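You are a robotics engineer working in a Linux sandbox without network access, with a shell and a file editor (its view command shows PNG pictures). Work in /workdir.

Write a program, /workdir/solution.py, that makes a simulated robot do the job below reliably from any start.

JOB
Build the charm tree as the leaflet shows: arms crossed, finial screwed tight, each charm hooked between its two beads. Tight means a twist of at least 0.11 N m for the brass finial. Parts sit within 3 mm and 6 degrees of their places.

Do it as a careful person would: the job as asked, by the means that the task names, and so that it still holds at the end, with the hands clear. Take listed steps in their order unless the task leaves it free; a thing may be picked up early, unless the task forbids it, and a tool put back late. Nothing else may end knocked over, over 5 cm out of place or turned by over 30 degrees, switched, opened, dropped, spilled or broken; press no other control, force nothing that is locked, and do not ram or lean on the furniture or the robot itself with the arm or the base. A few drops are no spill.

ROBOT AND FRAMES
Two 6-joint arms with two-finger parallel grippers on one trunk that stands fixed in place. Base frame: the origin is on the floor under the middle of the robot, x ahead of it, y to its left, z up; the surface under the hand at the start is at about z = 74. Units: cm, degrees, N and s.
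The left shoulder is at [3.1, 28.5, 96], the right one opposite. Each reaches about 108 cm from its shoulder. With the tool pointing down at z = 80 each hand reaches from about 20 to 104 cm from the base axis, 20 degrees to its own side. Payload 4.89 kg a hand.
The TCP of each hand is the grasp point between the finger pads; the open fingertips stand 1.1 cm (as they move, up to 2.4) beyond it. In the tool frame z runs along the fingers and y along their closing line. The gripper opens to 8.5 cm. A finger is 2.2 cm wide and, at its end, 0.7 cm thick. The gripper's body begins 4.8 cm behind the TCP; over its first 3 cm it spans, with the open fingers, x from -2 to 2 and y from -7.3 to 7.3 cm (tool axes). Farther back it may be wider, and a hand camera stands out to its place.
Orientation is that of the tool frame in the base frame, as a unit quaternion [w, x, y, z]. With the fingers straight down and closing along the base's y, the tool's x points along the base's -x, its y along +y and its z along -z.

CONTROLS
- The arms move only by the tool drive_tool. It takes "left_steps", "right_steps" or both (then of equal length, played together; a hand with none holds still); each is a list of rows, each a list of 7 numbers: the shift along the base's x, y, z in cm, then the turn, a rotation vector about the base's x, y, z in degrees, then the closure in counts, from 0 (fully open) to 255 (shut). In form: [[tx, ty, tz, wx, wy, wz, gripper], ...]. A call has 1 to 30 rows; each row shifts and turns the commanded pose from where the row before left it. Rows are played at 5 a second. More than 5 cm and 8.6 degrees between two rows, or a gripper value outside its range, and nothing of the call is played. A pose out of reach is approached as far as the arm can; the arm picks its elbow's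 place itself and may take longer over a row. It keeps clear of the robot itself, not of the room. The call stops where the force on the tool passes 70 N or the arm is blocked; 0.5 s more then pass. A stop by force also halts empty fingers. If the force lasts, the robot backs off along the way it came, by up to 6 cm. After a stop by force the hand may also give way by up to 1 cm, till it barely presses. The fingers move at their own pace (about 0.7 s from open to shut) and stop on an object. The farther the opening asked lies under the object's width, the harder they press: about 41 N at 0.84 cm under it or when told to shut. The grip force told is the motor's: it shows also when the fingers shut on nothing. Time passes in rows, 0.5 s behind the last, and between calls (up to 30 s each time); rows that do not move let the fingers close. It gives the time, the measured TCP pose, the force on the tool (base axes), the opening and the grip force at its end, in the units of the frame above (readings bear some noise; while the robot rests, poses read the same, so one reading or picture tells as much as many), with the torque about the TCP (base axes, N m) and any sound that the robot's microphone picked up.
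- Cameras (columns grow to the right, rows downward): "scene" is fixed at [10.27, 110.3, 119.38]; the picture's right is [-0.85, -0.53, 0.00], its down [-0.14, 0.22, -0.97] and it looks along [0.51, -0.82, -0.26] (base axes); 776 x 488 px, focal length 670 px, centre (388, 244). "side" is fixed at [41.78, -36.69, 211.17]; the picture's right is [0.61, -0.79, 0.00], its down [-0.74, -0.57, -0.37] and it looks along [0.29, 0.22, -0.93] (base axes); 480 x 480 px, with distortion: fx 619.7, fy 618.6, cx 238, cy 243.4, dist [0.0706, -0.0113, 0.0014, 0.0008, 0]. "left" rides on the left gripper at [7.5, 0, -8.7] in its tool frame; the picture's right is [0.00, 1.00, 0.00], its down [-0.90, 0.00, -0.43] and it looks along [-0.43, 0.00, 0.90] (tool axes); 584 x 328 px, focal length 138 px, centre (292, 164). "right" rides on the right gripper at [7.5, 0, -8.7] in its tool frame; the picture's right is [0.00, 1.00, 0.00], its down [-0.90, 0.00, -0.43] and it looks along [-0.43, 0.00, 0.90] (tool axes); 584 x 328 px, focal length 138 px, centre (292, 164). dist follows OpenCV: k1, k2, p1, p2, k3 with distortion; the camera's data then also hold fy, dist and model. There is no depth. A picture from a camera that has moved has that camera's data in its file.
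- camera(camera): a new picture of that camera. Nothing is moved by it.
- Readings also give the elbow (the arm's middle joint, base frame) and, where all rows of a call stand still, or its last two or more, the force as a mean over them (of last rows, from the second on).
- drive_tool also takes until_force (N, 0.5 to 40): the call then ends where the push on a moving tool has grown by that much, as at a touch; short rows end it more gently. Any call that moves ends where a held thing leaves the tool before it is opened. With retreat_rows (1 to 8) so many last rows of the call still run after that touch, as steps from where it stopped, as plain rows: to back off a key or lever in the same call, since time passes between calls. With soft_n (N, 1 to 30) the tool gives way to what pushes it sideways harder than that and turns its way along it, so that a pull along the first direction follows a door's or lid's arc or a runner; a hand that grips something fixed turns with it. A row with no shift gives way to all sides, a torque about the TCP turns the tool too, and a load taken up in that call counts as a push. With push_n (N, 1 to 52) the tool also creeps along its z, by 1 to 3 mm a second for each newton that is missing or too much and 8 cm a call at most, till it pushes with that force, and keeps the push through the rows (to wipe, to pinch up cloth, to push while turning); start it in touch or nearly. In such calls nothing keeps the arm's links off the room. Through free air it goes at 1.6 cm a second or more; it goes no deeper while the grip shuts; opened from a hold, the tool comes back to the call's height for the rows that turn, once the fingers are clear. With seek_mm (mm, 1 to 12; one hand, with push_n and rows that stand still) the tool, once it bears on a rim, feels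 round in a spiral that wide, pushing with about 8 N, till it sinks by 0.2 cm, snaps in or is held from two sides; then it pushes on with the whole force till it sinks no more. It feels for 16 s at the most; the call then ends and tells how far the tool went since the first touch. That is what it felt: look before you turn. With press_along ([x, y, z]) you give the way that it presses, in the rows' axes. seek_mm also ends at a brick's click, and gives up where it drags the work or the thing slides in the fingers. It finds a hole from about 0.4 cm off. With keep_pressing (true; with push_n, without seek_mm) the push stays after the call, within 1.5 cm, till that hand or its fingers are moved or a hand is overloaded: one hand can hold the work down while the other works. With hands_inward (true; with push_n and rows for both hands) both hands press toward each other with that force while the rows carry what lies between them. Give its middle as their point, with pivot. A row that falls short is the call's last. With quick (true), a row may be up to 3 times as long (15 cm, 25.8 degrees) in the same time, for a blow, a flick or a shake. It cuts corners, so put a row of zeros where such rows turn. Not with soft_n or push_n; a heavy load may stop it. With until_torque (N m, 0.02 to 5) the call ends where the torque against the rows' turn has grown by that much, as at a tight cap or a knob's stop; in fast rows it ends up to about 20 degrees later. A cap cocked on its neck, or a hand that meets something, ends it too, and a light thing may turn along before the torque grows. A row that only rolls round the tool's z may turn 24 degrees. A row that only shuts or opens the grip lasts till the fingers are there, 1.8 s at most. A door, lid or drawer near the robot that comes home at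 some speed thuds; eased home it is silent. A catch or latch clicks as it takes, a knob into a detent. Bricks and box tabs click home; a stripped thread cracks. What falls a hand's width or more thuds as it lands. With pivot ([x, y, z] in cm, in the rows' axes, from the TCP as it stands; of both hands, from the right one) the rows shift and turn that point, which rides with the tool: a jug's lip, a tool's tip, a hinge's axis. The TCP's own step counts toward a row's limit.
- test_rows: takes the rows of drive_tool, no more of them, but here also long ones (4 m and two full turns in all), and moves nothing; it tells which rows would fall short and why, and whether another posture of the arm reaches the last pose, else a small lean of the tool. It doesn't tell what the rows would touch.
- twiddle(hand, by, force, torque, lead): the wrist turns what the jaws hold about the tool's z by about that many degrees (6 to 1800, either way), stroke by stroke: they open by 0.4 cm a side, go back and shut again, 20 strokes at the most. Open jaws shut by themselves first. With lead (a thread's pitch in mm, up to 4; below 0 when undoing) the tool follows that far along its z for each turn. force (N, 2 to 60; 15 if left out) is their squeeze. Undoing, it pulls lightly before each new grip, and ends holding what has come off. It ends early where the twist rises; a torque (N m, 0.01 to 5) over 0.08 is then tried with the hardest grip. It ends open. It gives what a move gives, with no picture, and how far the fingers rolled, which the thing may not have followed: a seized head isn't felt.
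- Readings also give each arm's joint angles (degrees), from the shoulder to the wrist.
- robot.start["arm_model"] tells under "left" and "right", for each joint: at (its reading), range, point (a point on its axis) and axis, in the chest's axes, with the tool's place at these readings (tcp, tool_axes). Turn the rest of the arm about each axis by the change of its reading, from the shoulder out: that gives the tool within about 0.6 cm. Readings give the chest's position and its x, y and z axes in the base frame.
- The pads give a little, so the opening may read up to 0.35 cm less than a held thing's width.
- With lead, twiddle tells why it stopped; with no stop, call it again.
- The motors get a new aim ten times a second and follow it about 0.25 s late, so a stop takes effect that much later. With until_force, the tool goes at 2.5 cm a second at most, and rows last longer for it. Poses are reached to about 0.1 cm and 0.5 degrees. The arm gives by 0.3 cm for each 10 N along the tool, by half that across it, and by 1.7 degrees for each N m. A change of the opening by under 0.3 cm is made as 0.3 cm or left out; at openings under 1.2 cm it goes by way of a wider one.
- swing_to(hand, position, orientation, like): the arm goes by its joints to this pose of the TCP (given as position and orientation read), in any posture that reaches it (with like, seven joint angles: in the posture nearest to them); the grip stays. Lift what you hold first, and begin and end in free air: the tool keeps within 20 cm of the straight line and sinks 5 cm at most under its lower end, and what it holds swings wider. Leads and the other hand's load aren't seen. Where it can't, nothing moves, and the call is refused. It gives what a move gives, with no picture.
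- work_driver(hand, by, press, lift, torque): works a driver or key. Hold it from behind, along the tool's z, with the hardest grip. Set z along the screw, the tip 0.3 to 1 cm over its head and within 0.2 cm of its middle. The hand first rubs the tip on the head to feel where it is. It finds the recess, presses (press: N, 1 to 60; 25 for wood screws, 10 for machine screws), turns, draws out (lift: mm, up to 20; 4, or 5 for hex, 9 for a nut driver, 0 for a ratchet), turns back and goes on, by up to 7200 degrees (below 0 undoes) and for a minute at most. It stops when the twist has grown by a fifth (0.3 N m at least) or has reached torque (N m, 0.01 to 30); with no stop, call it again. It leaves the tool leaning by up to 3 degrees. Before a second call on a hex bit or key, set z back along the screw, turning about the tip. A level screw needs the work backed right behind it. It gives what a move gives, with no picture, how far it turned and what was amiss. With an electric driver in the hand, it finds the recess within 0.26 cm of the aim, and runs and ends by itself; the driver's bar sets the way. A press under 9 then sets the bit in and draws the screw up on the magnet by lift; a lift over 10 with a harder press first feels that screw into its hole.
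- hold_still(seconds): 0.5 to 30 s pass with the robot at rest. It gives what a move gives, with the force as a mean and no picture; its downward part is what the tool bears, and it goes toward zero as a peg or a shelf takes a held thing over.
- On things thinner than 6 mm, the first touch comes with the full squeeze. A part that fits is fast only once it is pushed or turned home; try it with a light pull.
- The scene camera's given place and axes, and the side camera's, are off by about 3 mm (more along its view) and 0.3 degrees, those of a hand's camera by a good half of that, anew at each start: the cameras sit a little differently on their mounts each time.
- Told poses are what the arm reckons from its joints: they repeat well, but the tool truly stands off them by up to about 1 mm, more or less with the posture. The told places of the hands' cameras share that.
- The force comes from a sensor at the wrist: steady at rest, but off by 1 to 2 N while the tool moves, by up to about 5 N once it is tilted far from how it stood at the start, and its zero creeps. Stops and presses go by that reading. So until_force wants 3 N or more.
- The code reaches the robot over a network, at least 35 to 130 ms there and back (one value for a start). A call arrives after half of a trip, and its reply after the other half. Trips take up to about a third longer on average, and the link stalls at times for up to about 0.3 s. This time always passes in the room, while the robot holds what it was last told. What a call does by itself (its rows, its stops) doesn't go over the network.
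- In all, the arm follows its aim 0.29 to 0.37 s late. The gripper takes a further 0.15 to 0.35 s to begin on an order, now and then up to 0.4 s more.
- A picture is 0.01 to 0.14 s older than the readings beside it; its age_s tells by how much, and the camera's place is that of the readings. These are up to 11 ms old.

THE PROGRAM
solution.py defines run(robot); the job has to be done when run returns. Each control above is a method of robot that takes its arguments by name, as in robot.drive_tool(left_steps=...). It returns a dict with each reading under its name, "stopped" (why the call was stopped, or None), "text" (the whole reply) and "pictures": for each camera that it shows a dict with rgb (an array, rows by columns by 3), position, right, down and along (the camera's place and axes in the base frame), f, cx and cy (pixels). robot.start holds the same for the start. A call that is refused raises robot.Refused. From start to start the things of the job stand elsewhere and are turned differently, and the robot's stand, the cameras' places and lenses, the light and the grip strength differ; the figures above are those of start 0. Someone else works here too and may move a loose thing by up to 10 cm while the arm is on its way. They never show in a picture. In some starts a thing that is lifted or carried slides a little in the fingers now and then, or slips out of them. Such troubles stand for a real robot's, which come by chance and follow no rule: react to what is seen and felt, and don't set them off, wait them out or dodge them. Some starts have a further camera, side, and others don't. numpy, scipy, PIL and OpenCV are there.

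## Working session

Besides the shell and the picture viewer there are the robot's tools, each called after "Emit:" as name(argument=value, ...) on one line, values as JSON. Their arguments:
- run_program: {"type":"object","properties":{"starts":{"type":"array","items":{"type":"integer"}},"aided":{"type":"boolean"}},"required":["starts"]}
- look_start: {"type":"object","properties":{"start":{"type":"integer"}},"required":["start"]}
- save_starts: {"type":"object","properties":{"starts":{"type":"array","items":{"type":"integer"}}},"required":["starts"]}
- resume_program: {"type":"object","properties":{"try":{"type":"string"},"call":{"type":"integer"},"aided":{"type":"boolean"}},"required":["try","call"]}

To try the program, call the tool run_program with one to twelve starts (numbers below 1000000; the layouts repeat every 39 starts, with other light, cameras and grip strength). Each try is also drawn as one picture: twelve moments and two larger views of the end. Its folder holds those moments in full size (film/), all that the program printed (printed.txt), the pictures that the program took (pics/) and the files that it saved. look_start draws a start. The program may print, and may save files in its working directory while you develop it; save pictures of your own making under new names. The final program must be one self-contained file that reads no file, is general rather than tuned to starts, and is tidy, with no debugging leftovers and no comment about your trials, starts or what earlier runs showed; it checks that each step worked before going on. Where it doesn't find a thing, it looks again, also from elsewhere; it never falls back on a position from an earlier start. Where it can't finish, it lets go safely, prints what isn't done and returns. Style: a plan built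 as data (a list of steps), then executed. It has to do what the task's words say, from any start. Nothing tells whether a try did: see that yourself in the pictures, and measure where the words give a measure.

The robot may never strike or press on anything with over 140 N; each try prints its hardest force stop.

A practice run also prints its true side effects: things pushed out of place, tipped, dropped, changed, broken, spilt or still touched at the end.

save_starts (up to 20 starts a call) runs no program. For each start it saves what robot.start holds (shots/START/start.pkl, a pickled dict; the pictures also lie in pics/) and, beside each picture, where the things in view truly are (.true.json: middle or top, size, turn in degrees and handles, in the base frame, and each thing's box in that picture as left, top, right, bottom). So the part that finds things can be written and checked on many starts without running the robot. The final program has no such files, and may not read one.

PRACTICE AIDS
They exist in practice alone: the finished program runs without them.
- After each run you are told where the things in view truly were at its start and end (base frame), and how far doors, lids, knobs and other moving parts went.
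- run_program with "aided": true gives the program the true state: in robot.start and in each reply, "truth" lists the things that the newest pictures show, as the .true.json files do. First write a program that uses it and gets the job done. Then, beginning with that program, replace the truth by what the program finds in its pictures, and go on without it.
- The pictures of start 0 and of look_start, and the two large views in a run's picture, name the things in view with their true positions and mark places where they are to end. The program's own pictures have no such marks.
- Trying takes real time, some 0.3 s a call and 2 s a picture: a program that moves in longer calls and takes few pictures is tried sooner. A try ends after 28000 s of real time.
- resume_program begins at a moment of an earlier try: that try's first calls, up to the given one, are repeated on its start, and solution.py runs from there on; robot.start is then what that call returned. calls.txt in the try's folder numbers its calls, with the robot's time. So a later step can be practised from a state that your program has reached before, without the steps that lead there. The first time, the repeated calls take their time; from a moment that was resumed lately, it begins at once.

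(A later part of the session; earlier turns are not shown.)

```bash
cd /workdir; cat src/h_job.py src/y_plan.py src/z_rec.py
```

```text
# ---------------------------------------------------------------------------------------------------
# The job: taking a part, bringing it to its place, and checking it there
# ---------------------------------------------------------------------------------------------------

IN_HAND = (0.25, 0.03, 0.25, 0.3, 2, 0.3)
AS_A_TREE = (0.4, 0.4, 0, 0.15, 0.15, 1.0)
NUDGES = [(0, 0), (0.2, 0), (-0.2, 0), (0.1, 0.18), (-0.1, -0.18), (-0.1, 0.18), (0.1, -0.18), (0.4, 0), (-0.4, 0),
          (0.3, 0.18), (-0.3, -0.18), (-0.3, 0.18), (0.3, -0.18)]
TOUCH, BUMP = 4.0, 8.0
TIGHT, PITCH = 0.2, 1.0
TRIES = 5


class Job(Hands):
    """The actions that a plan's steps can name; each raises Setback where it does not work out."""

    def __init__(self, robot, plan):
        super().__init__(robot)
        self.plan, self.site, self.results = plan, None, {}

    def survey(self):
        """Look over the whole table: keep what still stands on the tree, and find all else anew."""
        known, views = self.bench.things, self.look_around(LOOKOUTS)
        tree = self.bench.tree()
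        if tree:
            fit(tree, views, known, AS_A_TREE)
        self.bench = Bench([thing for thing in tree if self.agrees(thing, views)], *table_span(views))
        take_stock(views, self.bench)
        if len(self.bench.things) < sum(STOCK.values()):
            take_stock(views + self.look_around(FURTHER_LOOKOUTS), self.bench)

    def agrees(self, thing, views):
        """Whether the views leave it open that a thing is where it is thought to be."""
        agreement = match([thing], views, self.bench.things)
        return agreement is None or agreement > LEAST_MATCH[thing.kind]

    def locate(self, group, view, spread, **how):
        """Set right, from close by, the poses of things that should be about where they were seen."""
        before = [thing.pose for thing in group]
        fit(group, [view], self.bench.things, spread, **how)
        if gap(group[0].pose, before[0]) > 1.2 or not self.agrees(group[0], [view]):
            for thing, pose in zip(group, before):
                thing.pose = pose
            raise Setback(f'the {group[0].kind} is not where it should be')

    def locate_loose(self, thing, view):
        turning = 2 if thing.kind == 'arm' or lean(thing.pose) > 45 else 0
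        self.locate([thing], view, (0.4, 0.4, 0, 0, 0, turning))

    def frame(self, name):
        """The tree's frame, as given by the part that the step of this name built in."""
        part = self.results[name]
        return part.pose @ inv(part.seat)

    def locate_tree(self, name, view, focus):
        """See where the tree stands, most exactly the part of this name near a point of it."""
        part = self.results[name]
        tree = [part] + [thing for thing in self.bench.tree() if thing is not part]
        self.locate(tree, view, AS_A_TREE, frame=shift(*focus), focus=focus)
        if part.kind == 'arm':
            self.locate([part], view, (0.2, 0.2, 0.05, 0, 0.7, 1.5), frame=part.pose @ shift(z=0.7), focus=focus,
                        reaches=(3, 1.5))

    def has_grip(self):
        return abs(self.width(self.held.hand) - self.held.thing.model.width) < 0.4

    def feel_grip(self):
        if not self.has_grip():
            raise Setback(f'the {self.held.thing.kind} is not rightly in the fingers')

    def seen_in_hand(self, view, guess):
        """The held part's pose in the tool's frame, as a view shows it."""
        thing = self.held.thing
        known, thing.pose = thing.pose, view.tool @ guess
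        fit([thing], [view], self.bench.things, IN_HAND, view.tool @ shift(z=1.4), thing.pose[:3, 3], (8, 4, 2, 1.5))
        seen, thing.pose = inv(view.tool) @ thing.pose, known
        return seen

    def gauge_grip(self, view):
        """See whether the held part has slid in the fingers since it was last seen there, and allow for it."""
        self.feel_grip()
        _, thing, grip, _, earlier = self.held
        seen = self.seen_in_hand(view, earlier)
        before, after = (view.project(thing.balls(view.tool @ pose)[:, :3])[0] for pose in (earlier, seen))
        self.slid = np.median(norm(after - before, axis=1))
        if self.slid > 0.9:
            self.held = self.held._replace(grip=grip @ earlier @ inv(seen), seen=seen)
            thing.pose = view.tool @ inv(self.held.grip)

    def guarded(self, hand, pose):
        """A short straight move in which nothing should be met."""
        stopped = self.slide(hand, pose, 0.5, until_force=BUMP)
        if stopped:
            raise Setback(f'the {hand} hand met something')

    def take(self, things, goals, way):
        """Pick up one of some things, with a grip that can bring it to one of the goals."""
        _, hand, thing, grip, _ = self.bench.transfer(things, goals, way)
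        if hand is None:
            raise Setback('no such part is seen within reach')
        self.open(hand, thing.model.width + OPEN_TO_TAKE)
        self.go(hand, way_in(gripping(thing, grip))[0])
        self.locate_loose(thing, self.look(hand))
        above, _, pose = way_in(gripping(thing, grip))
        self.slide(hand, above @ shift(z=0.5))
        self.guarded(hand, pose)
        origin = thing.pose
        self.locate_loose(thing, self.look(hand))
        if gap(thing.pose, origin) > 0.5:
            raise Setback(f'the {thing.kind} has moved')
        self.shut(hand)
        x, _, z = place(inv(pose), self.tool(hand)[:3, 3])
        grip = grip.pose @ shift(x, 0, z)
        self.held = Hold(hand, thing, grip, self.tool(hand) @ inv(grip), None)
        self.feel_grip()
        self.held = self.held._replace(seen=self.seen_in_hand(self.look(hand), inv(grip)))
        self.slide(hand, shift(z=LIFT) @ self.tool(hand), 0.6)
        self.feel_grip()

    def aim(self, goals, way):
        """The one of the goals that the held part is best brought to."""
        hand, thing, grip, *_ = self.held
        goal = self.bench.transfer([thing], goals, way, [hand], grip).goal
        if goal is None:
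            raise Setback(f'the {thing.kind} cannot be brought to its place as it is held')
        return goal

    def sink(self, goal, way):
        """Lower the held part along a way of heights, slowly where it may touch; gives whether it got down.

        Where it stands on a rim, it is lifted and tried a little to one side.
        """
        hand, thing, grip, *_ = self.held
        clear, mouth, end = (offset[2, 3] for offset in way)
        aside = (goal @ grip)[:3, 1]
        height = clear - 0.6
        for nudge in NUDGES:
            x, y, _ = nudge @ np.array([np.cross(aside, (0, 0, 1)), aside])
            self.slide(hand, shift(x, y, height) @ goal @ grip, 0.4)
            poses = []
            while height > end - 0.25:
                height -= 0.35 if end + 0.6 < height < mouth - 0.5 else 0.12
                poses.append(shift(x, y, height) @ goal @ grip)
            self.play(hand, poses, until_force=TOUCH)
            self.feel_grip()
            height = thing.pose[2, 3] - goal[2, 3]
            if height < end + min(0.45, (mouth - end) / 2):
                return True
            height += 0.5
            self.slide(hand, shift(x, y, height) @ goal @ grip, 0.3)
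        self.slide(hand, shift(z=clear) @ goal @ grip, 0.5)
        return False

    def hook(self, goal, way):
        """Lead the held charm's hook over the rod and down onto it; gives whether it got there."""
        hand, thing, grip, *_ = self.held
        corners = [goal @ offset @ grip for offset in way]
        for stretch, stride in ((corners[1:2], 0.4), (corners[2:], 0.18)):
            poses = [pose for a, b in zip([self.tool(hand)] + stretch, stretch) for pose in line(a, b, stride)]
            if self.play(hand, poses, until_force=TOUCH):
                break
        self.feel_grip()
        if gap(thing.pose, goal) < 0.65:
            return True
        reached = np.argmin([gap(self.tool(hand), corner) for corner in corners[:-1]])
        for corner in corners[reached::-1]:
            self.slide(hand, corner, 0.3)
        return False

    def let_go(self):
        """Open a little and draw the hand back."""
        hand, thing, *_ = self.held
        self.open(hand, thing.model.width + OPEN_TO_LEAVE)
        self.guarded(hand, way_in(self.tool(hand))[0])

    def move_to(self, thing, goals):
        """Move a thing to one of some goals on the bare table."""
        self.take([thing], goals, SETTING)
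        hand = self.held.hand
        goal = self.aim(goals, SETTING)
        self.go(hand, goal @ SETTING[0] @ self.held.grip)
        self.gauge_grip(self.look(hand))
        if not self.sink(goal, SETTING):
            raise Setback(f'there is something under the {thing.kind}')
        self.let_go()
        thing.pose = shift(*thing.pose[:2, 3], TABLE) @ turn(z=heading(thing.pose))
        self.locate_loose(thing, self.look(hand))

    def put_back(self):
        """Return the held part to where it was taken from."""
        hand, _, grip, origin, _ = self.held
        self.go(hand, shift(z=LIFT + 0.3) @ origin @ grip)
        self.gauge_grip(self.look(hand))
        self.sink(origin, sinking(LIFT + 0.3, 2.2, 0))
        self.let_go()

    def build_in(self, step, fitting, aside):
        """Take a step's part, see it and the tree from close by, fit it on, and see that it stays."""
        self.take(self.bench.loose(step.kind), goals_for(step, self.frame(step.on)), step.way)
        hand, thing, *_ = self.held
        seat = inv(self.frame(step.on)) @ self.aim(goals_for(step, self.frame(step.on)), step.way)
        for _ in range(2):
            goal = self.frame(step.on) @ seat
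            self.go(hand, goal @ step.way[0] @ self.held.grip @ shift(y=aside))
            view = self.look(hand)
            self.gauge_grip(view)
            self.locate_tree(step.on, view, (goal @ step.way[1])[:3, 3])
            goal = self.frame(step.on) @ seat
            self.slide(hand, goal @ step.way[0] @ self.held.grip, 0.7)
            if fitting(goal, step.way):
                break
        else:
            raise Setback(f'the {thing.kind} does not go on')
        thing.seat = seat @ step.way[-1] if thing.kind == 'finial' else seat
        self.results[step.name] = thing
        self.let_go()
        thing.pose = self.frame(step.on) @ thing.seat
        self.locate([thing], self.look(hand), (0.2, 0.2, 0.2, 0, 0, 0), reaches=(3, 1.5))
        thing.pose = self.frame(step.on) @ thing.seat

    def stand_foot(self, step):
        """Stand the foot, square to the fingers, where the tree can be reached from all sides."""
        if not self.bench.all('foot'):
            raise Setback('the foot is not seen')
        self.site = self.bench.choose_site(self.plan)
        if self.site is None:
            raise Setback('there is no room for the tree')
        for thing in self.bench.in_the_way(self.site):
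            self.move_to(thing, self.bench.resting_places(thing, self.site))
        foot = self.bench.all('foot')[0]
        self.move_to(foot, goals_for(step, self.site))
        foot.seat = turn(z=90 * round(heading(inv(self.site) @ foot.pose) / 90))
        self.results[step.name] = foot

    def put_on(self, step):
        self.build_in(step, self.sink, 0 if step.kind == 'mast' else 3.5)

    def hang(self, step):
        self.build_in(step, self.hook, 0)

    def screw_down(self, step):
        """Take the finial from straight above and turn it until the wrist feels it tight, twice over."""
        finial = self.results[step.on]
        width = finial.model.width + OPEN_TO_TAKE

        def effort(option):
            hand, pose = option[0], finial.pose @ option[1].pose
            cost = strain(hand, way_in(pose), width, self.bench.balls(), self.bench.edge)
            return cost + np.nan_to_num(abs(ARMS[hand].joints(pose)[0, 5])) / 90 + gap(self.tool(hand), pose) / 50

        hand, grip = min(product(HANDS, grips(range(0, 360, 15), [0], 0.35)), key=effort)
        self.open(hand, width)
        self.go(hand, way_in(finial.pose @ grip.pose)[0])
        self.locate_tree(step.on, self.look(hand), finial.pose[:3, 3])
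        above, _, pose = way_in(shift(*finial.pose[:3, 3]) @ turn(z=heading(finial.pose)) @ grip.pose)
        self.slide(hand, above @ shift(z=0.5))
        self.guarded(hand, pose)
        stops = 0
        for _ in range(7):
            reply = self.robot.twiddle(hand=hand, by=60 if stops else 720, force=15, torque=TIGHT, lead=PITCH)
            stops = stops + 1 if 'torque asked for' in (self.note(reply) or '') else 0
            if stops == 2:
                break
        self.guarded(hand, way_in(self.tool(hand))[0])
        if stops < 2:
            raise Setback('the finial does not come tight')
        finial.pose, finial.seat = self.frame(step.on) @ step.seat, step.seat
        self.locate_tree(step.on, self.look(hand), finial.pose[:3, 3])
        self.results[step.name] = finial

    def inspect(self, step):
        """Look over the finished tree; a part that is not seen in its place makes its step undone."""
        self.survey()
        self.results[step.name] = self.results[step.on]

    def is_done(self, name):
        return self.results.get(name) in self.bench.tree()

    def recover(self):
        """After a setback: put back what is held, draw the hands back, and look over the table anew."""
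        if self.held and self.has_grip():
            self.put_back()
        elif self.held:
            hand, thing, *_ = self.held
            self.bench.things.remove(thing)
            self.open(hand, max(self.width(hand), thing.model.width) + OPEN_TO_LEAVE)
        for hand in HANDS:
            if gap(self.tool(hand), PARKED[hand]) > 2:
                self.slide(hand, self.tool(hand) @ shift(z=-4), 0.5, until_force=BUMP)
        self.survey()

    def carry_out(self):
        """Do the steps in their order, each as often as it takes; gives those that are not done."""
        setbacks = dict.fromkeys((step.name for step in self.plan), 0)
        self.survey()
        while True:
            undone = [step for step in self.plan if not self.is_done(step.name)]
            step = next((step for step in undone if setbacks[step.name] < TRIES), None)
            if step is None or (step.on and not self.is_done(step.on)):
                return undone
            try:
                step.action(self, step)
            except Setback as setback:
                print(f'{step.name}: {setback}')
                setbacks[step.name] += 1
                self.recover()


# ---------------------------------------------------------------------------------------------------
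# The plan, in the leaflet's order. A step has an action, the kind of part, the step whose part carries
# it, its seat in the tree's frame, and the way to that seat.
# ---------------------------------------------------------------------------------------------------

Step = namedtuple('Step', 'name action kind on seat way', defaults=(None,) * 4)

LOWER, UPPER = shift(z=16.1), shift(z=21.5) @ turn(z=90)
HOOKING = [shift(-4, 0, 2.4), shift(-0.7, 0, 2.4), shift(-0.25, 0, 1.95), shift(0, 0, 1.4), shift(0, 0, 0.1)]


def hanging(name, colour, arm, along):
    seat = LOWER @ shift(along, 0, 0.33) @ turn(z=90) if arm == 'lower arm' else UPPER @ shift(along, 0, 0.33) @ turn(z=-90)
    return Step(name, Job.hang, colour + ' charm', arm, seat, HOOKING)


PLAN = [
    Step('foot', Job.stand_foot, 'foot', None, np.eye(4), SETTING),
    Step('mast', Job.put_on, 'mast', 'foot', shift(z=1.7), sinking(3.2, 1.9, 0)),
    Step('lower arm', Job.put_on, 'arm', 'mast', LOWER, sinking(9.0, 6.65, 1.0)),
    Step('spacer', Job.put_on, 'spacer', 'mast', shift(z=17.5), sinking(7.6, 5.25, 0)),
    Step('upper arm', Job.put_on, 'arm', 'mast', UPPER, sinking(3.6, 1.25, 0)),
    Step('finial', Job.put_on, 'finial', 'mast', shift(z=22.9), sinking(2.2, 1.1, 0.6)),
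    Step('finial tight', Job.screw_down, on='finial', seat=shift(z=22.9)),
    hanging('first yellow charm', 'yellow', 'lower arm', GAPS[0]),
    hanging('second yellow charm', 'yellow', 'lower arm', -GAPS[0]),
    hanging('first red charm', 'red', 'lower arm', GAPS[1]),
    hanging('second red charm', 'red', 'lower arm', -GAPS[1]),
    hanging('first green charm', 'green', 'upper arm', GAPS[0]),
    hanging('second green charm', 'green', 'upper arm', -GAPS[0]),
    hanging('first blue charm', 'blue', 'upper arm', GAPS[1]),
    hanging('second blue charm', 'blue', 'upper arm', -GAPS[1]),
    Step('inspection', Job.inspect, on='foot'),
]


def run(robot):
    job = Job(robot, PLAN)
    undone = job.carry_out()
    for hand in HANDS:
        job.park(hand)
    print('Not done: ' + ', '.join(step.name for step in undone) if undone else 'The charm tree is built.')


import pickle as _pk, sys as _sys, time as _time, traceback as _tb
_n=[0]; _log=open('log.txt','w'); _calls=[0]; _t0=_time.time()
_KINDS={'round black foot':'foot','red mast':'mast','beaded arm':'arm','red spacer':'spacer','brass finial':'finial','mast block':'mast block','charm block':'charm block','yellow pouch charm':'yellow charm','red ball charm':'red charm','green pouch charm':'green charm','blue ball charm':'blue charm'}
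_MID={'foot':1.8,'mast':11.15,'arm':.7,'spacer':2,'finial':1.7,'mast block':1.3,'charm block':1.5}
def _L(self,*a):
    print('%6.1f c%03d'%(self.readings['time'],_calls[0]),*a,file=_log,flush=True)
def _r(a,n=2): return '('+' '.join(('%.'+str(n)+'f')%x for x in a)+')'
def _err(self,thing):
    ts=[t for t in (getattr(self,'truth',None) or []) if _KINDS.get(t['name'])==thing.kind]
    if not ts: return thing.kind+' no truth'
    mid=place(thing.pose,(0,0,_MID.get(thing.kind,-4.52)))
    t=min(ts,key=lambda t:norm(mid-t['centre']))
    sym={'foot':90,'mast':90,'arm':180}.get(thing.kind,360)
    return '%s err %s yaw %.1f lean %.1f/%s'%(thing.kind,_r(mid-t['centre']),0 if thing.kind in('spacer','finial') else (heading(thing.pose)-t['yaw']+sym/2)%sym-sym/2,lean(thing.pose),t.get('tilt',0))
def _look(self, hand):
    r=self.robot.camera(camera=hand); picture=r['pictures'][hand]
    f=_sys._getframe(1); tag=f.f_code.co_name+'-'+f.f_back.f_code.co_name
    _n[0]+=1
    st=[(t.kind,t.pose,t.seat) for t in self.bench.things]
    held=None if not self.held else (self.held.hand,self.bench.things.index(self.held.thing),self.held.grip,self.held.origin,self.held.seen)
    _pk.dump(dict(picture=picture,tool=self.tool(hand),width=self.width(hand),hand=hand,truth=r.get('truth'),tag=tag,things=st,held=held,edge=self.bench.edge,lenses=self.lenses,time=self.readings['time'],
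        site=self.site,results={k:self.bench.things.index(t) for k,t in self.results.items() if t in self.bench.things}),open(f'v{_n[0]:03d}.pkl','wb'))
    self.truth=r.get('truth')
    _L(self,'look v%03d'%_n[0],hand,tag,_r(self.tool(hand)[:3,3],1),'tilt %.0f'%(180-lean(self.tool(hand))))
    view = View(picture, self.tool(hand), self.width(hand))
    return view.correct(*self.lenses[hand]) if hand in self.lenses else view
Hands.look=_look
def _wrap(cls,name,after=None,before=None):
    old=getattr(cls,name)
    def new(self,*a,**k):
        b=before(self,*a,**k) if before else None
        try: r=old(self,*a,**k)
        except Setback as e:
            _L(self,'SETBACK in',name,e); raise
        if after: after(self,b,r,*a,**k)
        return r
    setattr(cls,name,new)
def _note(self,b,r,reply):
    h=self.held.hand if self.held else None
    if r or 'sound' in reply.get('text','').lower() or 'heard' in reply.get('text','').lower():
        _L(self,'  stop:',(r or '').replace('the force on the tool changed by as much as was asked','FORCE').split('; the commanded')[0][:170],'|',[(k,v) for k,v in reply.items() if 'sound' in k or 'heard' in k], (_r(self.readings[h+'_wrist_force'],1),_r(self.held.thing.pose[:3,3]),self.width(h)) if h else '')
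_wrap(Hands,'note',_note)
_wrap(Job,'locate',lambda self,b,r,group,view,spread,**k:_L(self,'  locate',len(group),'moved',_r(group[0].pose[:3,3]-b[:3,3]),_err(self,group[0]),'match %.2f'%(match(group[:1],[view],self.bench.things) or -1)),lambda self,group,*a,**k:group[0].pose)
_wrap(Job,'gauge_grip',lambda self,b,r,view:_L(self,'  gauge',_r(step_between(shift(z=-1.4)@inv(b[0]),shift(z=-1.4)@inv(self.held.grip))),'px %.1f'%self.slid,'before',b[1],'after',_err(self,self.held.thing)),lambda self,view:(self.held.grip,_err(self,self.held.thing)))
for _nm in('sink','hook'): _wrap(Job,_nm,lambda self,b,r,goal,way:_L(self,'  fitted',r,_r(self.held.thing.pose[:3,3]-goal[:3,3]),'F',_r(self.readings[self.held.hand+'_wrist_force'],1)))
_wrap(Job,'take',lambda self,b,r,*a:_L(self,'  took',self.held.thing.kind,self.held.hand,self.width(self.held.hand),'F',_r(self.readings[self.held.hand+'_wrist_force'],1)))
_wrap(Job,'survey',lambda self,b,r:_L(self,'survey',len(self.bench.things),'things; tree',len(self.bench.tree()),[(k,c-len(self.bench.all(k))) for k,c in STOCK.items() if c!=len(self.bench.all(k))],[t.kind for t in self.bench.things if lean(t.pose)>20]))
_wrap(Hands,'travel_to'); _wrap(Job,'guarded'); _wrap(Job,'feel_grip'); _wrap(Job,'put_back',lambda self,b,r:_L(self,'  put back'))
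_wrap(Job,'seen_in_hand',lambda self,b,r,view,guess:_L(self,'  seen',_r(step_between(shift(z=-1.4)@guess,shift(z=-1.4)@r)),_err(self,self.held.thing)))
def _step(step):
    def act(self,s):
        _L(self,'== STEP',s.name,'real %.0f'%(_time.time()-_t0))
        try: step.action(self,s)
        except Setback as e:
            _L(self,'!! FAILED',s.name,e); raise
    return step._replace(action=act)
PLAN=[_step(s) for s in PLAN]
class _Robot:
    def __init__(s,r): s.r=r
    def __getattr__(s,k):
        v=getattr(s.r,k)
        if k in('drive_tool','twiddle','camera','hold_still','swing_to','test_rows'):
            def f(*a,**kw):
                _calls[0]+=1; r=v(*a,**kw)
                if k=='twiddle': print('   twiddle',kw,r['time'],r['stopped'],r[kw['hand']+'_position'],r['text'][-150:].replace('\n',' '),file=_log,flush=True)
                return r
            return f
        return v
_run=run
def run(robot):
    _run(_Robot(robot)); print('real %.0f'%(_time.time()-_t0),file=_log,flush=True)
```

Emit:
run_program(starts=[1,2,3,5,6,7,8,10,11,12,13,14], aided=true)

```text
start 1: the program ran to its end; ended at 651 s after 337 calls; force stops 0; side effects: none; picture: runs/013_start1/film.png
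truly, at the start (base frame, cm): round black foot middle [88.4, -7.8, 75.8], turned 42.0 degrees; red mast middle [107.4, 11.3, 85.8], turned -97.0 degrees; beaded arm middle [69.7, 17.1, 74.7], turned -83.0 degrees; beaded arm middle [84.0, 19.4, 74.7], turned -99.0 degrees; red spacer middle [93.5, 12.9, 76.0], turned -145.0 degrees; yellow pouch charm middle [89.0, -26.5, 79.9], turned -100.0 degrees; yellow pouch charm middle [80.8, -33.2, 79.9], turned -100.0 degrees; red ball charm middle [75.2, -24.1, 79.9], turned -100.0 degrees; red ball charm middle [95.9, -27.6, 79.9], turned -100.0 degrees; green pouch charm middle [87.7, -34.3, 79.9], turned -100.0 degrees; green pouch charm middle [82.1, -25.3, 79.9], turned -100.0 degrees; blue ball charm middle [73.9, -32.0, 79.9], turned -100.0 degrees; blue ball charm middle [94.6, -35.5, 79.9], turned -100.0 degrees; brass finial middle [96.2, 19.1, 75.7], turned 74.0 degrees
truly, at the end (base frame, cm): round black foot middle [72.9, -8.0, 75.8], turned 45.0 degrees; red mast middle [116.4, 10.2, 76.4], turned -97.0 degrees; beaded arm middle [69.7, 17.1, 74.7], turned -83.0 degrees; beaded arm middle [84.0, 19.4, 74.7], turned -99.0 degrees; red spacer middle [93.5, 12.9, 76.0], turned -145.0 degrees; yellow pouch charm middle [89.0, -26.5, 79.9], turned -100.0 degrees; yellow pouch charm middle [80.8, -33.2, 79.9], turned -100.0 degrees; red ball charm middle [75.2, -24.1, 79.9], turned -100.0 degrees; red ball charm middle [95.9, -27.6, 79.9], turned -100.0 degrees; green pouch charm middle [87.7, -34.3, 79.9], turned -100.0 degrees; green pouch charm middle [82.1, -25.3, 79.9], turned -100.0 degrees; blue ball charm middle [73.9, -32.0, 79.9], turned -100.0 degrees; blue ball charm middle [94.6, -35.5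, 79.9], turned -100.0 degrees; brass finial middle [96.2, 19.1, 75.7], turned 74.0 degrees
foot: the right hand did not arrive: stopped in row 6 (right hand): the held thing left the tool; the commanded pose is now the measured one
mast: the mast does not go on
mast: no such part is seen within reach
mast: no such part is seen within reach
mast: no such part is seen within reach
mast: no such part is seen within reach
Not done: mast, lower arm, spacer, upper arm, finial, finial tight, first yellow charm, second yellow charm, first red charm, second red charm, first green charm, second green charm, first blue charm, second blue charm, inspection

start 2: the program ran to its end; ended at 845 s after 309 calls; force stops 0; side effects: none; picture: runs/013_start2/film.png
truly, at the start (base frame, cm): round black foot middle [79.0, -2.8, 75.8], turned -82.0 degrees; red mast middle [92.1, 13.5, 85.8], turned -113.0 degrees; beaded arm middle [67.8, 21.5, 74.7], turned 90.0 degrees; beaded arm middle [75.1, 26.6, 74.7], turned -87.0 degrees; red spacer middle [83.1, 20.0, 76.0], turned 144.0 degrees; yellow pouch charm middle [78.6, -18.7, 79.9], turned -98.0 degrees; yellow pouch charm middle [70.5, -25.6, 79.9], turned -98.0 degrees; red ball charm middle [64.7, -16.8, 79.9], turned -98.0 degrees; red ball charm middle [85.5, -19.6, 79.9], turned -98.0 degrees; green pouch charm middle [77.5, -26.6, 79.9], turned -98.0 degrees; green pouch charm middle [71.6, -17.7, 79.9], turned -98.0 degrees; blue ball charm middle [63.6, -24.7, 79.9], turned -98.0 degrees; blue ball charm middle [84.4, -27.5, 79.9], turned -98.0 degrees; brass finial middle [87.3, 27.4, 75.7], turned -84.0 degrees; charm block middle [74.5, -22.2, 75.5], turned -98.0 degrees; mast block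 middle [92.1, 13.5, 75.3], turned -113.0 degrees
truly, at the end (base frame, cm): round black foot middle [68.0, -2.0, 75.8], turned -45.0 degrees; red mast middle [67.9, -2.0, 86.8], turned -135.0 degrees; beaded arm middle [67.9, -2.0, 96.2], turned 45.0 degrees; beaded arm middle [67.9, -2.0, 90.8], turned -45.0 degrees; red spacer middle [67.9, -2.0, 93.5], turned 108.0 degrees; yellow pouch charm middle [71.9, -6.2, 85.9], turned -134.0 degrees; yellow pouch charm middle [63.9, 1.8, 85.9], turned -134.0 degrees; red ball charm middle [75.8, -10.0, 85.9], turned -134.0 degrees; red ball charm middle [60.1, 6.0, 85.9], turned -135.0 degrees; green pouch charm middle [72.0, 1.9, 91.3], turned -44.0 degrees; green pouch charm middle [64.0, -5.8, 91.3], turned 135.0 degrees; blue ball charm middle [59.9, -9.8, 91.3], turned 135.0 degrees; blue ball charm middle [76.0, 5.8, 91.3], turned -44.0 degrees; brass finial middle [67.9, -2.0, 98.6], turned -148.0 degrees
foot: the foot is not where it should be
The charm tree is built.

start 3: the program ran to its end; ended at 793 s after 295 calls; force stops 0; side effects: none; picture: runs/013_start3/film.png
truly, at the start (base frame, cm): round black foot middle [81.6, -0.8, 75.8], turned -124.0 degrees; red mast middle [104.3, 12.6, 85.8], turned -81.0 degrees; beaded arm middle [82.3, 29.6, 74.7], turned -83.0 degrees; beaded arm middle [72.7, 31.1, 74.7], turned -92.0 degrees; red spacer middle [102.1, 22.6, 76.0], turned 174.0 degrees; yellow pouch charm middle [83.7, -17.4, 79.9], turned -94.0 degrees; yellow pouch charm middle [76.2, -24.9, 79.9], turned -94.0 degrees; red ball charm middle [69.7, -16.5, 79.9], turned -94.0 degrees; red ball charm middle [90.7, -17.9, 79.9], turned -94.0 degrees; green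 pouch charm middle [83.2, -25.4, 79.9], turned -94.0 degrees; green pouch charm middle [76.7, -16.9, 79.9], turned -94.0 degrees; blue ball charm middle [69.2, -24.5, 79.9], turned -94.0 degrees; blue ball charm middle [90.2, -25.9, 79.9], turned -94.0 degrees; brass finial middle [93.5, 28.6, 75.7], turned -95.0 degrees; charm block middle [80.0, -21.2, 75.5], turned -94.0 degrees
truly, at the end (base frame, cm): round black foot middle [72.4, -0.5, 75.8], turned -135.0 degrees; red mast middle [72.4, -0.5, 86.8], turned -135.0 degrees; beaded arm middle [72.4, -0.5, 90.8], turned -45.0 degrees; beaded arm middle [72.4, -0.5, 96.2], turned -135.0 degrees; red spacer middle [72.5, -0.6, 93.5], turned 58.0 degrees; yellow pouch charm middle [76.4, -4.5, 85.9], turned -135.0 degrees; yellow pouch charm middle [68.3, 3.3, 85.9], turned -135.0 degrees; red ball charm middle [64.2, 7.3, 85.9], turned -135.0 degrees; red ball charm middle [80.3, -8.5, 85.9], turned -135.0 degrees; green pouch charm middle [76.6, 3.4, 91.3], turned -45.0 degrees; green pouch charm middle [68.4, -4.3, 91.3], turned 135.0 degrees; blue ball charm middle [64.4, -8.3, 91.3], turned 135.0 degrees; blue ball charm middle [80.4, 7.3, 91.3], turned -45.0 degrees; brass finial middle [72.4, -0.5, 98.6], turned -139.0 degrees
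The charm tree is built.

start 5: the program ran to its end; ended at 872 s after 317 calls; force stops 0; side effects: none; picture: runs/013_start5/film.png
truly, at the start (base frame, cm): round black foot middle [65.3, 1.4, 75.8], turned 32.0 degrees; red mast middle [86.5, 10.8, 85.8], turned -113.0 degrees; beaded arm middle [68.2, 26.4, 74.7], turned 87.0 degrees; beaded arm middle [79.0, 32.1, 74.7], turned -91.0 degrees; red spacer middle [62.2, 14.7, 76.0], turned 114.0 degrees; yellow pouch charm middle [78.2, -17.1, 79.9], turned -69.0 degrees; yellow pouch charm middle [74.5, -27.1, 79.9], turned -69.0 degrees; red ball charm middle [65.1, -22.2, 79.9], turned -69.0 degrees; red ball charm middle [84.7, -14.6, 79.9], turned -69.0 degrees; green pouch charm middle [81.0, -24.6, 79.9], turned -69.0 degrees; green pouch charm middle [71.6, -19.6, 79.9], turned -69.0 degrees; blue ball charm middle [68.0, -29.6, 79.9], turned -69.0 degrees; blue ball charm middle [87.6, -22.1, 79.9], turned -69.0 degrees; brass finial middle [104.0, 24.2, 75.7], turned -58.0 degrees; charm block middle [76.3, -22.1, 75.5], turned -69.0 degrees; mast block middle [86.5, 10.8, 75.3], turned -113.0 degrees
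truly, at the end (base frame, cm): round black foot middle [68.0, -0.5, 75.8], turned 45.0 degrees; red mast middle [67.9, -0.5, 86.8], turned -136.0 degrees; beaded arm middle [67.9, -0.5, 96.2], turned 133.0 degrees; beaded arm middle [67.9, -0.5, 90.8], turned -137.0 degrees; red spacer middle [67.9, -0.5, 93.5], turned 98.0 degrees; yellow pouch charm middle [72.1, 3.3, 85.9], turned 133.0 degrees; yellow pouch charm middle [63.8, -4.2, 85.9], turned -47.0 degrees; red ball charm middle [75.9, 7.3, 85.9], turned 133.0 degrees; red ball charm middle [59.8, -8.2, 85.9], turned 134.0 degrees; green pouch charm middle [72.0, -4.6, 91.3], turned 44.0 degrees; green pouch charm middle [64.2, 3.6, 91.3], turned 43.0 degrees; blue ball charm middle [60.2, 7.6, 91.3], turned 44.0 degrees; blue ball charm middle [75.8, -8.5, 91.3], turned 43.0 degrees; brass finial middle [67.9, -0.5, 98.6], turned 178.0 degrees
lower arm: the arm is not rightly in the fingers
The charm tree is built.

start 6: the program ran to its end; ended at 778 s after 291 calls; force stops 0; side effects: none; picture: runs/013_start6/film.png
truly, at the start (base frame, cm): round black foot middle [77.7, 11.9, 75.8], turned -82.0 degrees; red mast middle [98.9, 23.5, 85.8], turned -112.0 degrees; beaded arm middle [80.8, 47.2, 74.7], turned -87.0 degrees; beaded arm middle [67.7, 38.8, 74.7], turned -77.0 degrees; red spacer middle [108.3, 38.7, 76.0], turned 30.0 degrees; yellow pouch charm middle [81.4, -4.8, 79.9], turned -60.0 degrees; yellow pouch charm middle [79.4, -15.3, 79.9], turned -60.0 degrees; red ball charm middle [69.3, -11.9, 79.9], turned -60.0 degrees; red ball charm middle [87.4, -1.3, 79.9], turned -60.0 degrees; green pouch charm middle [85.4, -11.7, 79.9], turned -60.0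 degrees; green pouch charm middle [75.3, -8.4, 79.9], turned -60.0 degrees; blue ball charm middle [73.4, -18.8, 79.9], turned -60.0 degrees; blue ball charm middle [91.5, -8.2, 79.9], turned -60.0 degrees; brass finial middle [88.2, 35.2, 75.7], turned -66.0 degrees; charm block middle [80.4, -10.0, 75.5], turned -60.0 degrees; mast block middle [98.9, 23.5, 75.3], turned -112.0 degrees
truly, at the end (base frame, cm): round black foot middle [67.8, 8.4, 75.8], turned -90.0 degrees; red mast middle [67.8, 8.4, 86.8], turned -180.0 degrees; beaded arm middle [67.8, 8.4, 96.2], turned -91.0 degrees; beaded arm middle [67.8, 8.4, 90.8], turned 180.0 degrees; red spacer middle [67.8, 8.3, 93.5], turned -119.0 degrees; yellow pouch charm middle [73.6, 8.2, 85.9], turned 89.0 degrees; yellow pouch charm middle [62.2, 8.5, 85.9], turned 90.0 degrees; red ball charm middle [79.1, 8.2, 85.9], turned 90.0 degrees; red ball charm middle [56.6, 8.4, 85.9], turned 90.0 degrees; green pouch charm middle [67.9, 2.7, 91.3], turned -1.0 degrees; green pouch charm middle [68.0, 14.0, 91.3], turned -1.0 degrees; blue ball charm middle [67.8, -2.8, 91.3], turned 0.0 degrees; blue ball charm middle [68.1, 19.7, 91.3], turned -1.0 degrees; brass finial middle [67.8, 8.4, 98.6], turned -110.0 degrees
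The charm tree is built.

start 7: the program ran to its end; ended at 773 s after 286 calls; force stops 0; side effects: none; picture: runs/013_start7/film.png
truly, at the start (base frame, cm): round black foot middle [85.8, 9.9, 75.8], turned 108.0 degrees; red mast middle [88.0, 27.1, 85.8], turned -97.0 degrees; beaded arm middle [66.2, 35.1, 74.7], turned -104.0 degrees; beaded arm middle [76.4, 41.2, 74.7], turned -92.0 degrees; red spacer middle [82.3, 50.2, 76.0], turned -139.0 degrees; yellow pouch charm middle [84.7, -10.9, 79.9], turned -100.0 degrees; yellow pouch charm middle [76.4, -17.6, 79.9], turned -100.0 degrees; red ball charm middle [70.9, -8.5, 79.9], turned -100.0 degrees; red ball charm middle [91.6, -12.1, 79.9], turned -100.0 degrees; green pouch charm middle [83.3, -18.8, 79.9], turned -100.0 degrees; green pouch charm middle [77.8, -9.7, 79.9], turned -100.0 degrees; blue ball charm middle [69.5, -16.3, 79.9], turned -100.0 degrees; blue ball charm middle [90.2, -20.0, 79.9], turned -100.0 degrees; brass finial middle [82.3, 38.6, 75.7], turned -83.0 degrees; charm block middle [80.5, -14.2, 75.5], turned -100.0 degrees; mast block middle [88.0, 27.1, 75.3], turned -97.0 degrees
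truly, at the end (base frame, cm): round black foot middle [67.9, 11.7, 75.8], turned 135.0 degrees; red mast middle [67.9, 11.7, 86.8], turned -136.0 degrees; beaded arm middle [67.9, 11.7, 90.8], turned -136.0 degrees; beaded arm middle [67.9, 11.7, 96.2], turned -47.0 degrees; red spacer middle [67.9, 11.7, 93.5], turned -170.0 degrees; yellow pouch charm middle [63.8, 7.7, 85.9], turned -46.0 degrees; yellow pouch charm middle [72.0, 15.5, 85.9], turned 133.0 degrees; red ball charm middle [76.0, 19.4, 85.9], turned 134.0 degrees; red ball charm middle [59.8, 4.1, 85.9], turned 134.0 degrees; green pouch charm middle [71.7, 7.4, 91.3], turned 43.0 degrees; green pouch charm middle [64.1, 15.7, 91.3], turned 43.0 degrees; blue ball charm middle [60.3, 19.9, 91.3], turned 43.0 degrees; blue ball charm middle [75.7, 3.6, 91.3], turned 43.0 degrees; brass finial middle [67.9, 11.7, 98.6], turned -134.0 degrees
The charm tree is built.

start 8: the program ran to its end; ended at 806 s after 294 calls; force stops 0; side effects: none; picture: runs/013_start8/film.png
truly, at the start (base frame, cm): round black foot middle [70.4, 5.0, 75.8], turned -75.0 degrees; red mast middle [98.7, 19.6, 85.8], turned -106.0 degrees; beaded arm middle [68.3, 32.4, 74.7], turned -97.0 degrees; beaded arm middle [84.3, 24.2, 74.7], turned -81.0 degrees; red spacer middle [91.9, 45.1, 76.0], turned 16.0 degrees; yellow pouch charm middle [84.1, -10.0, 79.9], turned -94.0 degrees; yellow pouch charm middle [76.5, -17.4, 79.9], turned -94.0 degrees; red ball charm middle [70.1, -8.9, 79.9], turned -94.0 degrees; red ball charm middle [91.0, -10.5, 79.9], turned -94.0 degrees; green pouch charm middle [83.5, -18.0, 79.9], turned -94.0 degrees; green pouch charm middle [77.1, -9.5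, 79.9], turned -94.0 degrees; blue ball charm middle [69.5, -16.9, 79.9], turned -94.0 degrees; blue ball charm middle [90.4, -18.5, 79.9], turned -94.0 degrees; brass finial middle [100.7, 31.3, 75.7], turned 80.0 degrees; charm block middle [80.3, -13.7, 75.5], turned -94.0 degrees; mast block middle [98.7, 19.6, 75.3], turned -106.0 degrees
truly, at the end (base frame, cm): round black foot middle [67.9, 10.0, 75.8], turned -45.0 degrees; red mast middle [68.0, 10.0, 86.8], turned -135.0 degrees; beaded arm middle [68.0, 10.0, 96.2], turned -45.0 degrees; beaded arm middle [68.0, 10.0, 90.8], turned -135.0 degrees; red spacer middle [68.0, 10.0, 93.5], turned -15.0 degrees; yellow pouch charm middle [64.0, 6.0, 85.9], turned -46.0 degrees; yellow pouch charm middle [71.9, 13.9, 85.9], turned 135.0 degrees; red ball charm middle [75.6, 17.7, 85.9], turned 134.0 degrees; red ball charm middle [59.8, 2.1, 85.9], turned 135.0 degrees; green pouch charm middle [72.1, 6.0, 91.3], turned 45.0 degrees; green pouch charm middle [64.0, 13.9, 91.3], turned 45.0 degrees; blue ball charm middle [60.2, 18.1, 91.3], turned 45.0 degrees; blue ball charm middle [75.8, 1.9, 91.3], turned 45.0 degrees; brass finial middle [68.0, 10.0, 98.6], turned -112.0 degrees
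The charm tree is built.

start 10: the program ran to its end; ended at 1173 s after 472 calls; force stops 0; side effects: none; picture: runs/013_start10/film.png
truly, at the start (base frame, cm): round black foot middle [86.2, -1.9, 75.8], turned 123.0 degrees; red mast middle [103.6, 7.3, 85.8], turned -87.0 degrees; beaded arm middle [75.8, 24.1, 74.7], turned -86.0 degrees; beaded arm middle [81.9, 26.4, 74.7], turned -93.0 degrees; red spacer middle [95.7, 35.7, 76.0], turned 35.0 degrees; yellow pouch charm middle [90.1, -22.9, 79.9], turned -73.0 degrees; yellow pouch charm middle [85.7, -32.6, 79.9], turned -73.0 degrees; red ball charm middle [76.7, -27.0, 79.9], turned -73.0 degrees; red ball charm middle [96.8, -20.9, 79.9], turned -73.0 degrees; green pouch charm middle [92.4, -30.6, 79.9], turned -73.0 degrees; green pouch charm middle [83.4, -25.0, 79.9], turned -73.0 degrees; blue ball charm middle [79.0, -34.7, 79.9], turned -73.0 degrees; blue ball charm middle [99.1, -28.5, 79.9], turned -73.0 degrees; brass finial middle [96.2, 24.3, 75.7], turned -72.0 degrees; charm block middle [87.9, -27.8, 75.5], turned -73.0 degrees
truly, at the end (base frame, cm): round black foot middle [77.3, -6.5, 75.8], turned 135.0 degrees; red mast middle [77.3, -6.5, 86.8], turned -134.0 degrees; beaded arm middle [77.4, -6.5, 96.2], turned -135.0 degrees; beaded arm middle [77.3, -6.5, 90.8], turned 136.0 degrees; red spacer middle [77.4, -6.5, 93.5], turned -24.0 degrees; yellow pouch charm middle [73.3, -2.6, 85.9], turned -135.0 degrees; yellow pouch charm middle [85.7, -32.7, 79.9], turned -73.0 degrees; red ball charm middle [69.1, 1.2, 85.9], turned -134.0 degrees; red ball charm middle [85.0, -14.2, 85.9], turned 45.0 degrees; green pouch charm middle [81.4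, -2.6, 91.3], turned -45.0 degrees; green pouch charm middle [73.5, -10.6, 91.3], turned 135.0 degrees; blue ball charm middle [69.5, -14.4, 91.3], turned 135.0 degrees; blue ball charm middle [85.2, 1.2, 91.3], turned -45.0 degrees; brass finial middle [77.3, -6.5, 98.6], turned -150.0 degrees
second yellow charm: the right hand has no clear way
second yellow charm: the right hand has no clear way
second yellow charm: the right hand has no clear way
second yellow charm: the right hand has no clear way
second yellow charm: the right hand has no clear way
Not done: second yellow charm

start 11: the program ran to its end; ended at 806 s after 299 calls; force stops 0; side effects: none; picture: runs/013_start11/film.png
truly, at the start (base frame, cm): round black foot middle [77.8, -3.7, 75.8], turned -5.0 degrees; red mast middle [97.3, 14.3, 85.8], turned -107.0 degrees; beaded arm middle [67.5, 28.0, 74.7], turned -98.0 degrees; beaded arm middle [73.9, 27.3, 74.7], turned -89.0 degrees; red spacer middle [79.3, 32.7, 76.0], turned -8.0 degrees; yellow pouch charm middle [81.2, -25.6, 79.9], turned -99.0 degrees; yellow pouch charm middle [73.0, -32.4, 79.9], turned -99.0 degrees; red ball charm middle [67.4, -23.4, 79.9], turned -99.0 degrees; red ball charm middle [88.1, -26.7, 79.9], turned -99.0 degrees; green pouch charm middle [80.0, -33.5, 79.9], turned -99.0 degrees; green pouch charm middle [74.3, -24.5, 79.9], turned -99.0 degrees; blue ball charm middle [66.1, -31.3, 79.9], turned -99.0 degrees; blue ball charm middle [86.9, -34.6, 79.9], turned -99.0 degrees; brass finial middle [96.4, 31.9, 75.7], turned -103.0 degrees; charm block middle [77.1, -29.0, 75.5], turned -99.0 degrees
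truly, at the end (base frame, cm): round black foot middle [67.9, -5.0, 75.8], turned -45.0 degrees; red mast middle [67.9, -4.9, 86.8], turned -134.0 degrees; beaded arm middle [67.9, -4.9, 96.2], turned -134.0 degrees; beaded arm middle [67.9, -5.0, 90.8], turned -44.0 degrees; red spacer middle [67.8, -4.9, 93.5], turned -38.0 degrees; yellow pouch charm middle [64.0, -1.1, 85.9], turned -134.0 degrees; yellow pouch charm middle [71.9, -9.0, 85.9], turned -134.0 degrees; red ball charm middle [59.7, 2.8, 85.9], turned -133.0 degrees; red ball charm middle [75.8, -12.8, 85.9], turned -134.0 degrees; green pouch charm middle [71.7, -0.8, 91.3], turned 136.0 degrees; green pouch charm middle [63.9, -8.8, 91.3], turned 136.0 degrees; blue ball charm middle [59.9, -12.9, 91.3], turned 136.0 degrees; blue ball charm middle [75.7, 3.2, 91.3], turned 136.0 degrees; brass finial middle [67.9, -4.9, 98.6], turned 172.0 degrees
The charm tree is built.

start 12: the program ran to its end; ended at 854 s after 314 calls; force stops 0; side effects: none; picture: runs/013_start12/film.png
truly, at the start (base frame, cm): round black foot middle [76.1, 4.1, 75.8], turned 81.0 degrees; red mast middle [95.4, 16.2, 85.8], turned -80.0 degrees; beaded arm middle [67.2, 30.8, 74.7], turned -88.0 degrees; beaded arm middle [76.1, 28.8, 74.7], turned -85.0 degrees; red spacer middle [83.0, 18.1, 76.0], turned -170.0 degrees; yellow pouch charm middle [83.0, -9.6, 79.9], turned -86.0 degrees; yellow pouch charm middle [76.6, -18.1, 79.9], turned -86.0 degrees; red ball charm middle [69.1, -10.6, 79.9], turned -86.0 degrees; red ball charm middle [90.0, -9.2, 79.9], turned -86.0 degrees; green pouch charm middle [83.6, -17.6, 79.9], turned -86.0 degrees; green pouch charm middle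 [76.0, -10.1, 79.9], turned -86.0 degrees; blue ball charm middle [69.6, -18.6, 79.9], turned -86.0 degrees; blue ball charm middle [90.6, -17.1, 79.9], turned -86.0 degrees; brass finial middle [82.1, 29.0, 75.7], turned -102.0 degrees; charm block middle [79.8, -13.9, 75.5], turned -86.0 degrees
truly, at the end (base frame, cm): round black foot middle [68.0, 4.0, 75.8], turned 90.0 degrees; red mast middle [68.0, 4.0, 86.8], turned -90.0 degrees; beaded arm middle [68.0, 4.1, 90.8], turned -180.0 degrees; beaded arm middle [67.9, 4.0, 96.2], turned -90.0 degrees; red spacer middle [67.9, 4.1, 93.5], turned 173.0 degrees; yellow pouch charm middle [73.5, 4.1, 85.9], turned 90.0 degrees; yellow pouch charm middle [62.3, 4.2, 85.9], turned 90.0 degrees; red ball charm middle [79.2, 4.3, 85.9], turned 91.0 degrees; red ball charm middle [56.7, 4.1, 85.9], turned -90.0 degrees; green pouch charm middle [68.0, 9.6, 91.3], turned 0.0 degrees; green pouch charm middle [68.0, -1.5, 91.3], turned -1.0 degrees; blue ball charm middle [68.2, 15.2, 91.3], turned 0.0 degrees; blue ball charm middle [67.9, -7.2, 91.3], turned 0.0 degrees; brass finial middle [68.0, 4.0, 98.6], turned -158.0 degrees
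lower arm: the arm is not where it should be
The charm tree is built.

start 13: the program ran to its end; ended at 817 s after 307 calls; force stops 0; side effects: none; picture: runs/013_start13/film.png
truly, at the start (base frame, cm): round black foot middle [82.9, -4.5, 75.8], turned -37.0 degrees; red mast middle [102.4, 14.6, 85.8], turned -73.0 degrees; beaded arm middle [73.5, 24.8, 74.7], turned -91.0 degrees; beaded arm middle [79.8, 25.1, 74.7], turned -87.0 degrees; red spacer middle [110.6, 23.9, 76.0], turned 37.0 degrees; yellow pouch charm middle [89.8, -25.2, 79.9], turned -86.0 degrees; yellow pouch charm middle [83.4, -33.6, 79.9], turned -86.0 degrees; red ball charm middle [75.8, -26.2, 79.9], turned -86.0 degrees; red ball charm middle [96.8, -24.6, 79.9], turned -86.0 degrees; green pouch charm middle [90.4, -33.1, 79.9], turned -86.0 degrees; green pouch charm middle [82.8, -25.7, 79.9], turned -86.0 degrees; blue ball charm middle [76.4, -34.1, 79.9], turned -86.0 degrees; blue ball charm middle [97.3, -32.6, 79.9], turned -86.0 degrees; brass finial middle [93.4, 21.0, 75.7], turned -57.0 degrees; charm block middle [86.6, -29.4, 75.5], turned -86.0 degrees
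truly, at the end (base frame, cm): round black foot middle [73.0, -5.0, 75.8], turned -45.0 degrees; red mast middle [73.0, -5.1, 86.8], turned -134.0 degrees; beaded arm middle [73.0, -5.1, 96.2], turned -135.0 degrees; beaded arm middle [73.0, -5.1, 90.8], turned -45.0 degrees; red spacer middle [73.0, -5.0, 93.5], turned -52.0 degrees; yellow pouch charm middle [68.8, -1.2, 85.9], turned -135.0 degrees; yellow pouch charm middle [76.9, -9.1, 85.9], turned -135.0 degrees; red ball charm middle [64.9, 2.7, 85.9], turned -134.0 degrees; red ball charm middle [81.2, -13.0, 85.9], turned 45.0 degrees; green pouch charm middle [76.9, -1.0, 91.3], turned 135.0 degrees; green pouch charm middle [69.0, -8.9, 91.3], turned 136.0 degrees; blue ball charm middle [65.1, -12.8, 91.3], turned 135.0 degrees; blue ball charm middle [80.8, 2.8, 91.3], turned -45.0 degrees; brass finial middle [73.0, -5.1, 98.6], turned -102.0 degrees
The charm tree is built.

start 14: the program ran to its end; ended at 932 s after 340 calls; force stops 0; side effects: none; picture: runs/013_start14/film.png
truly, at the start (base frame, cm): round black foot middle [76.1, 9.1, 75.8], turned 91.0 degrees; red mast middle [92.9, 36.9, 85.8], turned -103.0 degrees; beaded arm middle [72.2, 41.4, 74.7], turned -106.0 degrees; beaded arm middle [83.6, 42.3, 74.7], turned -80.0 degrees; red spacer middle [99.4, 16.9, 76.0], turned 16.0 degrees; yellow pouch charm middle [83.0, -8.9, 79.9], turned -93.0 degrees; yellow pouch charm middle [75.6, -16.5, 79.9], turned -93.0 degrees; red ball charm middle [69.0, -8.2, 79.9], turned -93.0 degrees; red ball charm middle [90.0, -9.2, 79.9], turned -93.0 degrees; green pouch charm middle [82.6, -16.9, 79.9], turned -93.0 degrees; green pouch charm middle [76.0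, -8.5, 79.9], turned -93.0 degrees; blue ball charm middle [68.6, -16.2, 79.9], turned -93.0 degrees; blue ball charm middle [89.6, -17.2, 79.9], turned -93.0 degrees; brass finial middle [104.5, 38.3, 75.7], turned -113.0 degrees; charm block middle [79.3, -12.7, 75.5], turned -93.0 degrees; mast block middle [92.9, 36.9, 75.3], turned -103.0 degrees
truly, at the end (base frame, cm): round black foot middle [72.9, 15.9, 75.8], turned 90.0 degrees; red mast middle [72.9, 15.9, 86.8], turned -90.0 degrees; beaded arm middle [72.9, 15.9, 96.2], turned -91.0 degrees; beaded arm middle [73.0, 15.9, 90.8], turned 179.0 degrees; red spacer middle [72.9, 15.9, 93.5], turned -121.0 degrees; yellow pouch charm middle [67.4, 15.8, 85.9], turned -90.0 degrees; yellow pouch charm middle [78.8, 16.0, 85.9], turned 90.0 degrees; red ball charm middle [84.2, 15.9, 85.9], turned 90.0 degrees; red ball charm middle [61.9, 15.9, 85.9], turned -91.0 degrees; green pouch charm middle [72.9, 10.2, 91.3], turned 0.0 degrees; green pouch charm middle [73.0, 21.6, 91.3], turned -1.0 degrees; blue ball charm middle [73.2, 27.2, 91.3], turned -1.0 degrees; blue ball charm middle [72.7, 4.6, 91.3], turned 0.0 degrees; brass finial middle [72.9, 15.9, 98.6], turned 66.0 degrees
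The charm tree is built.
```

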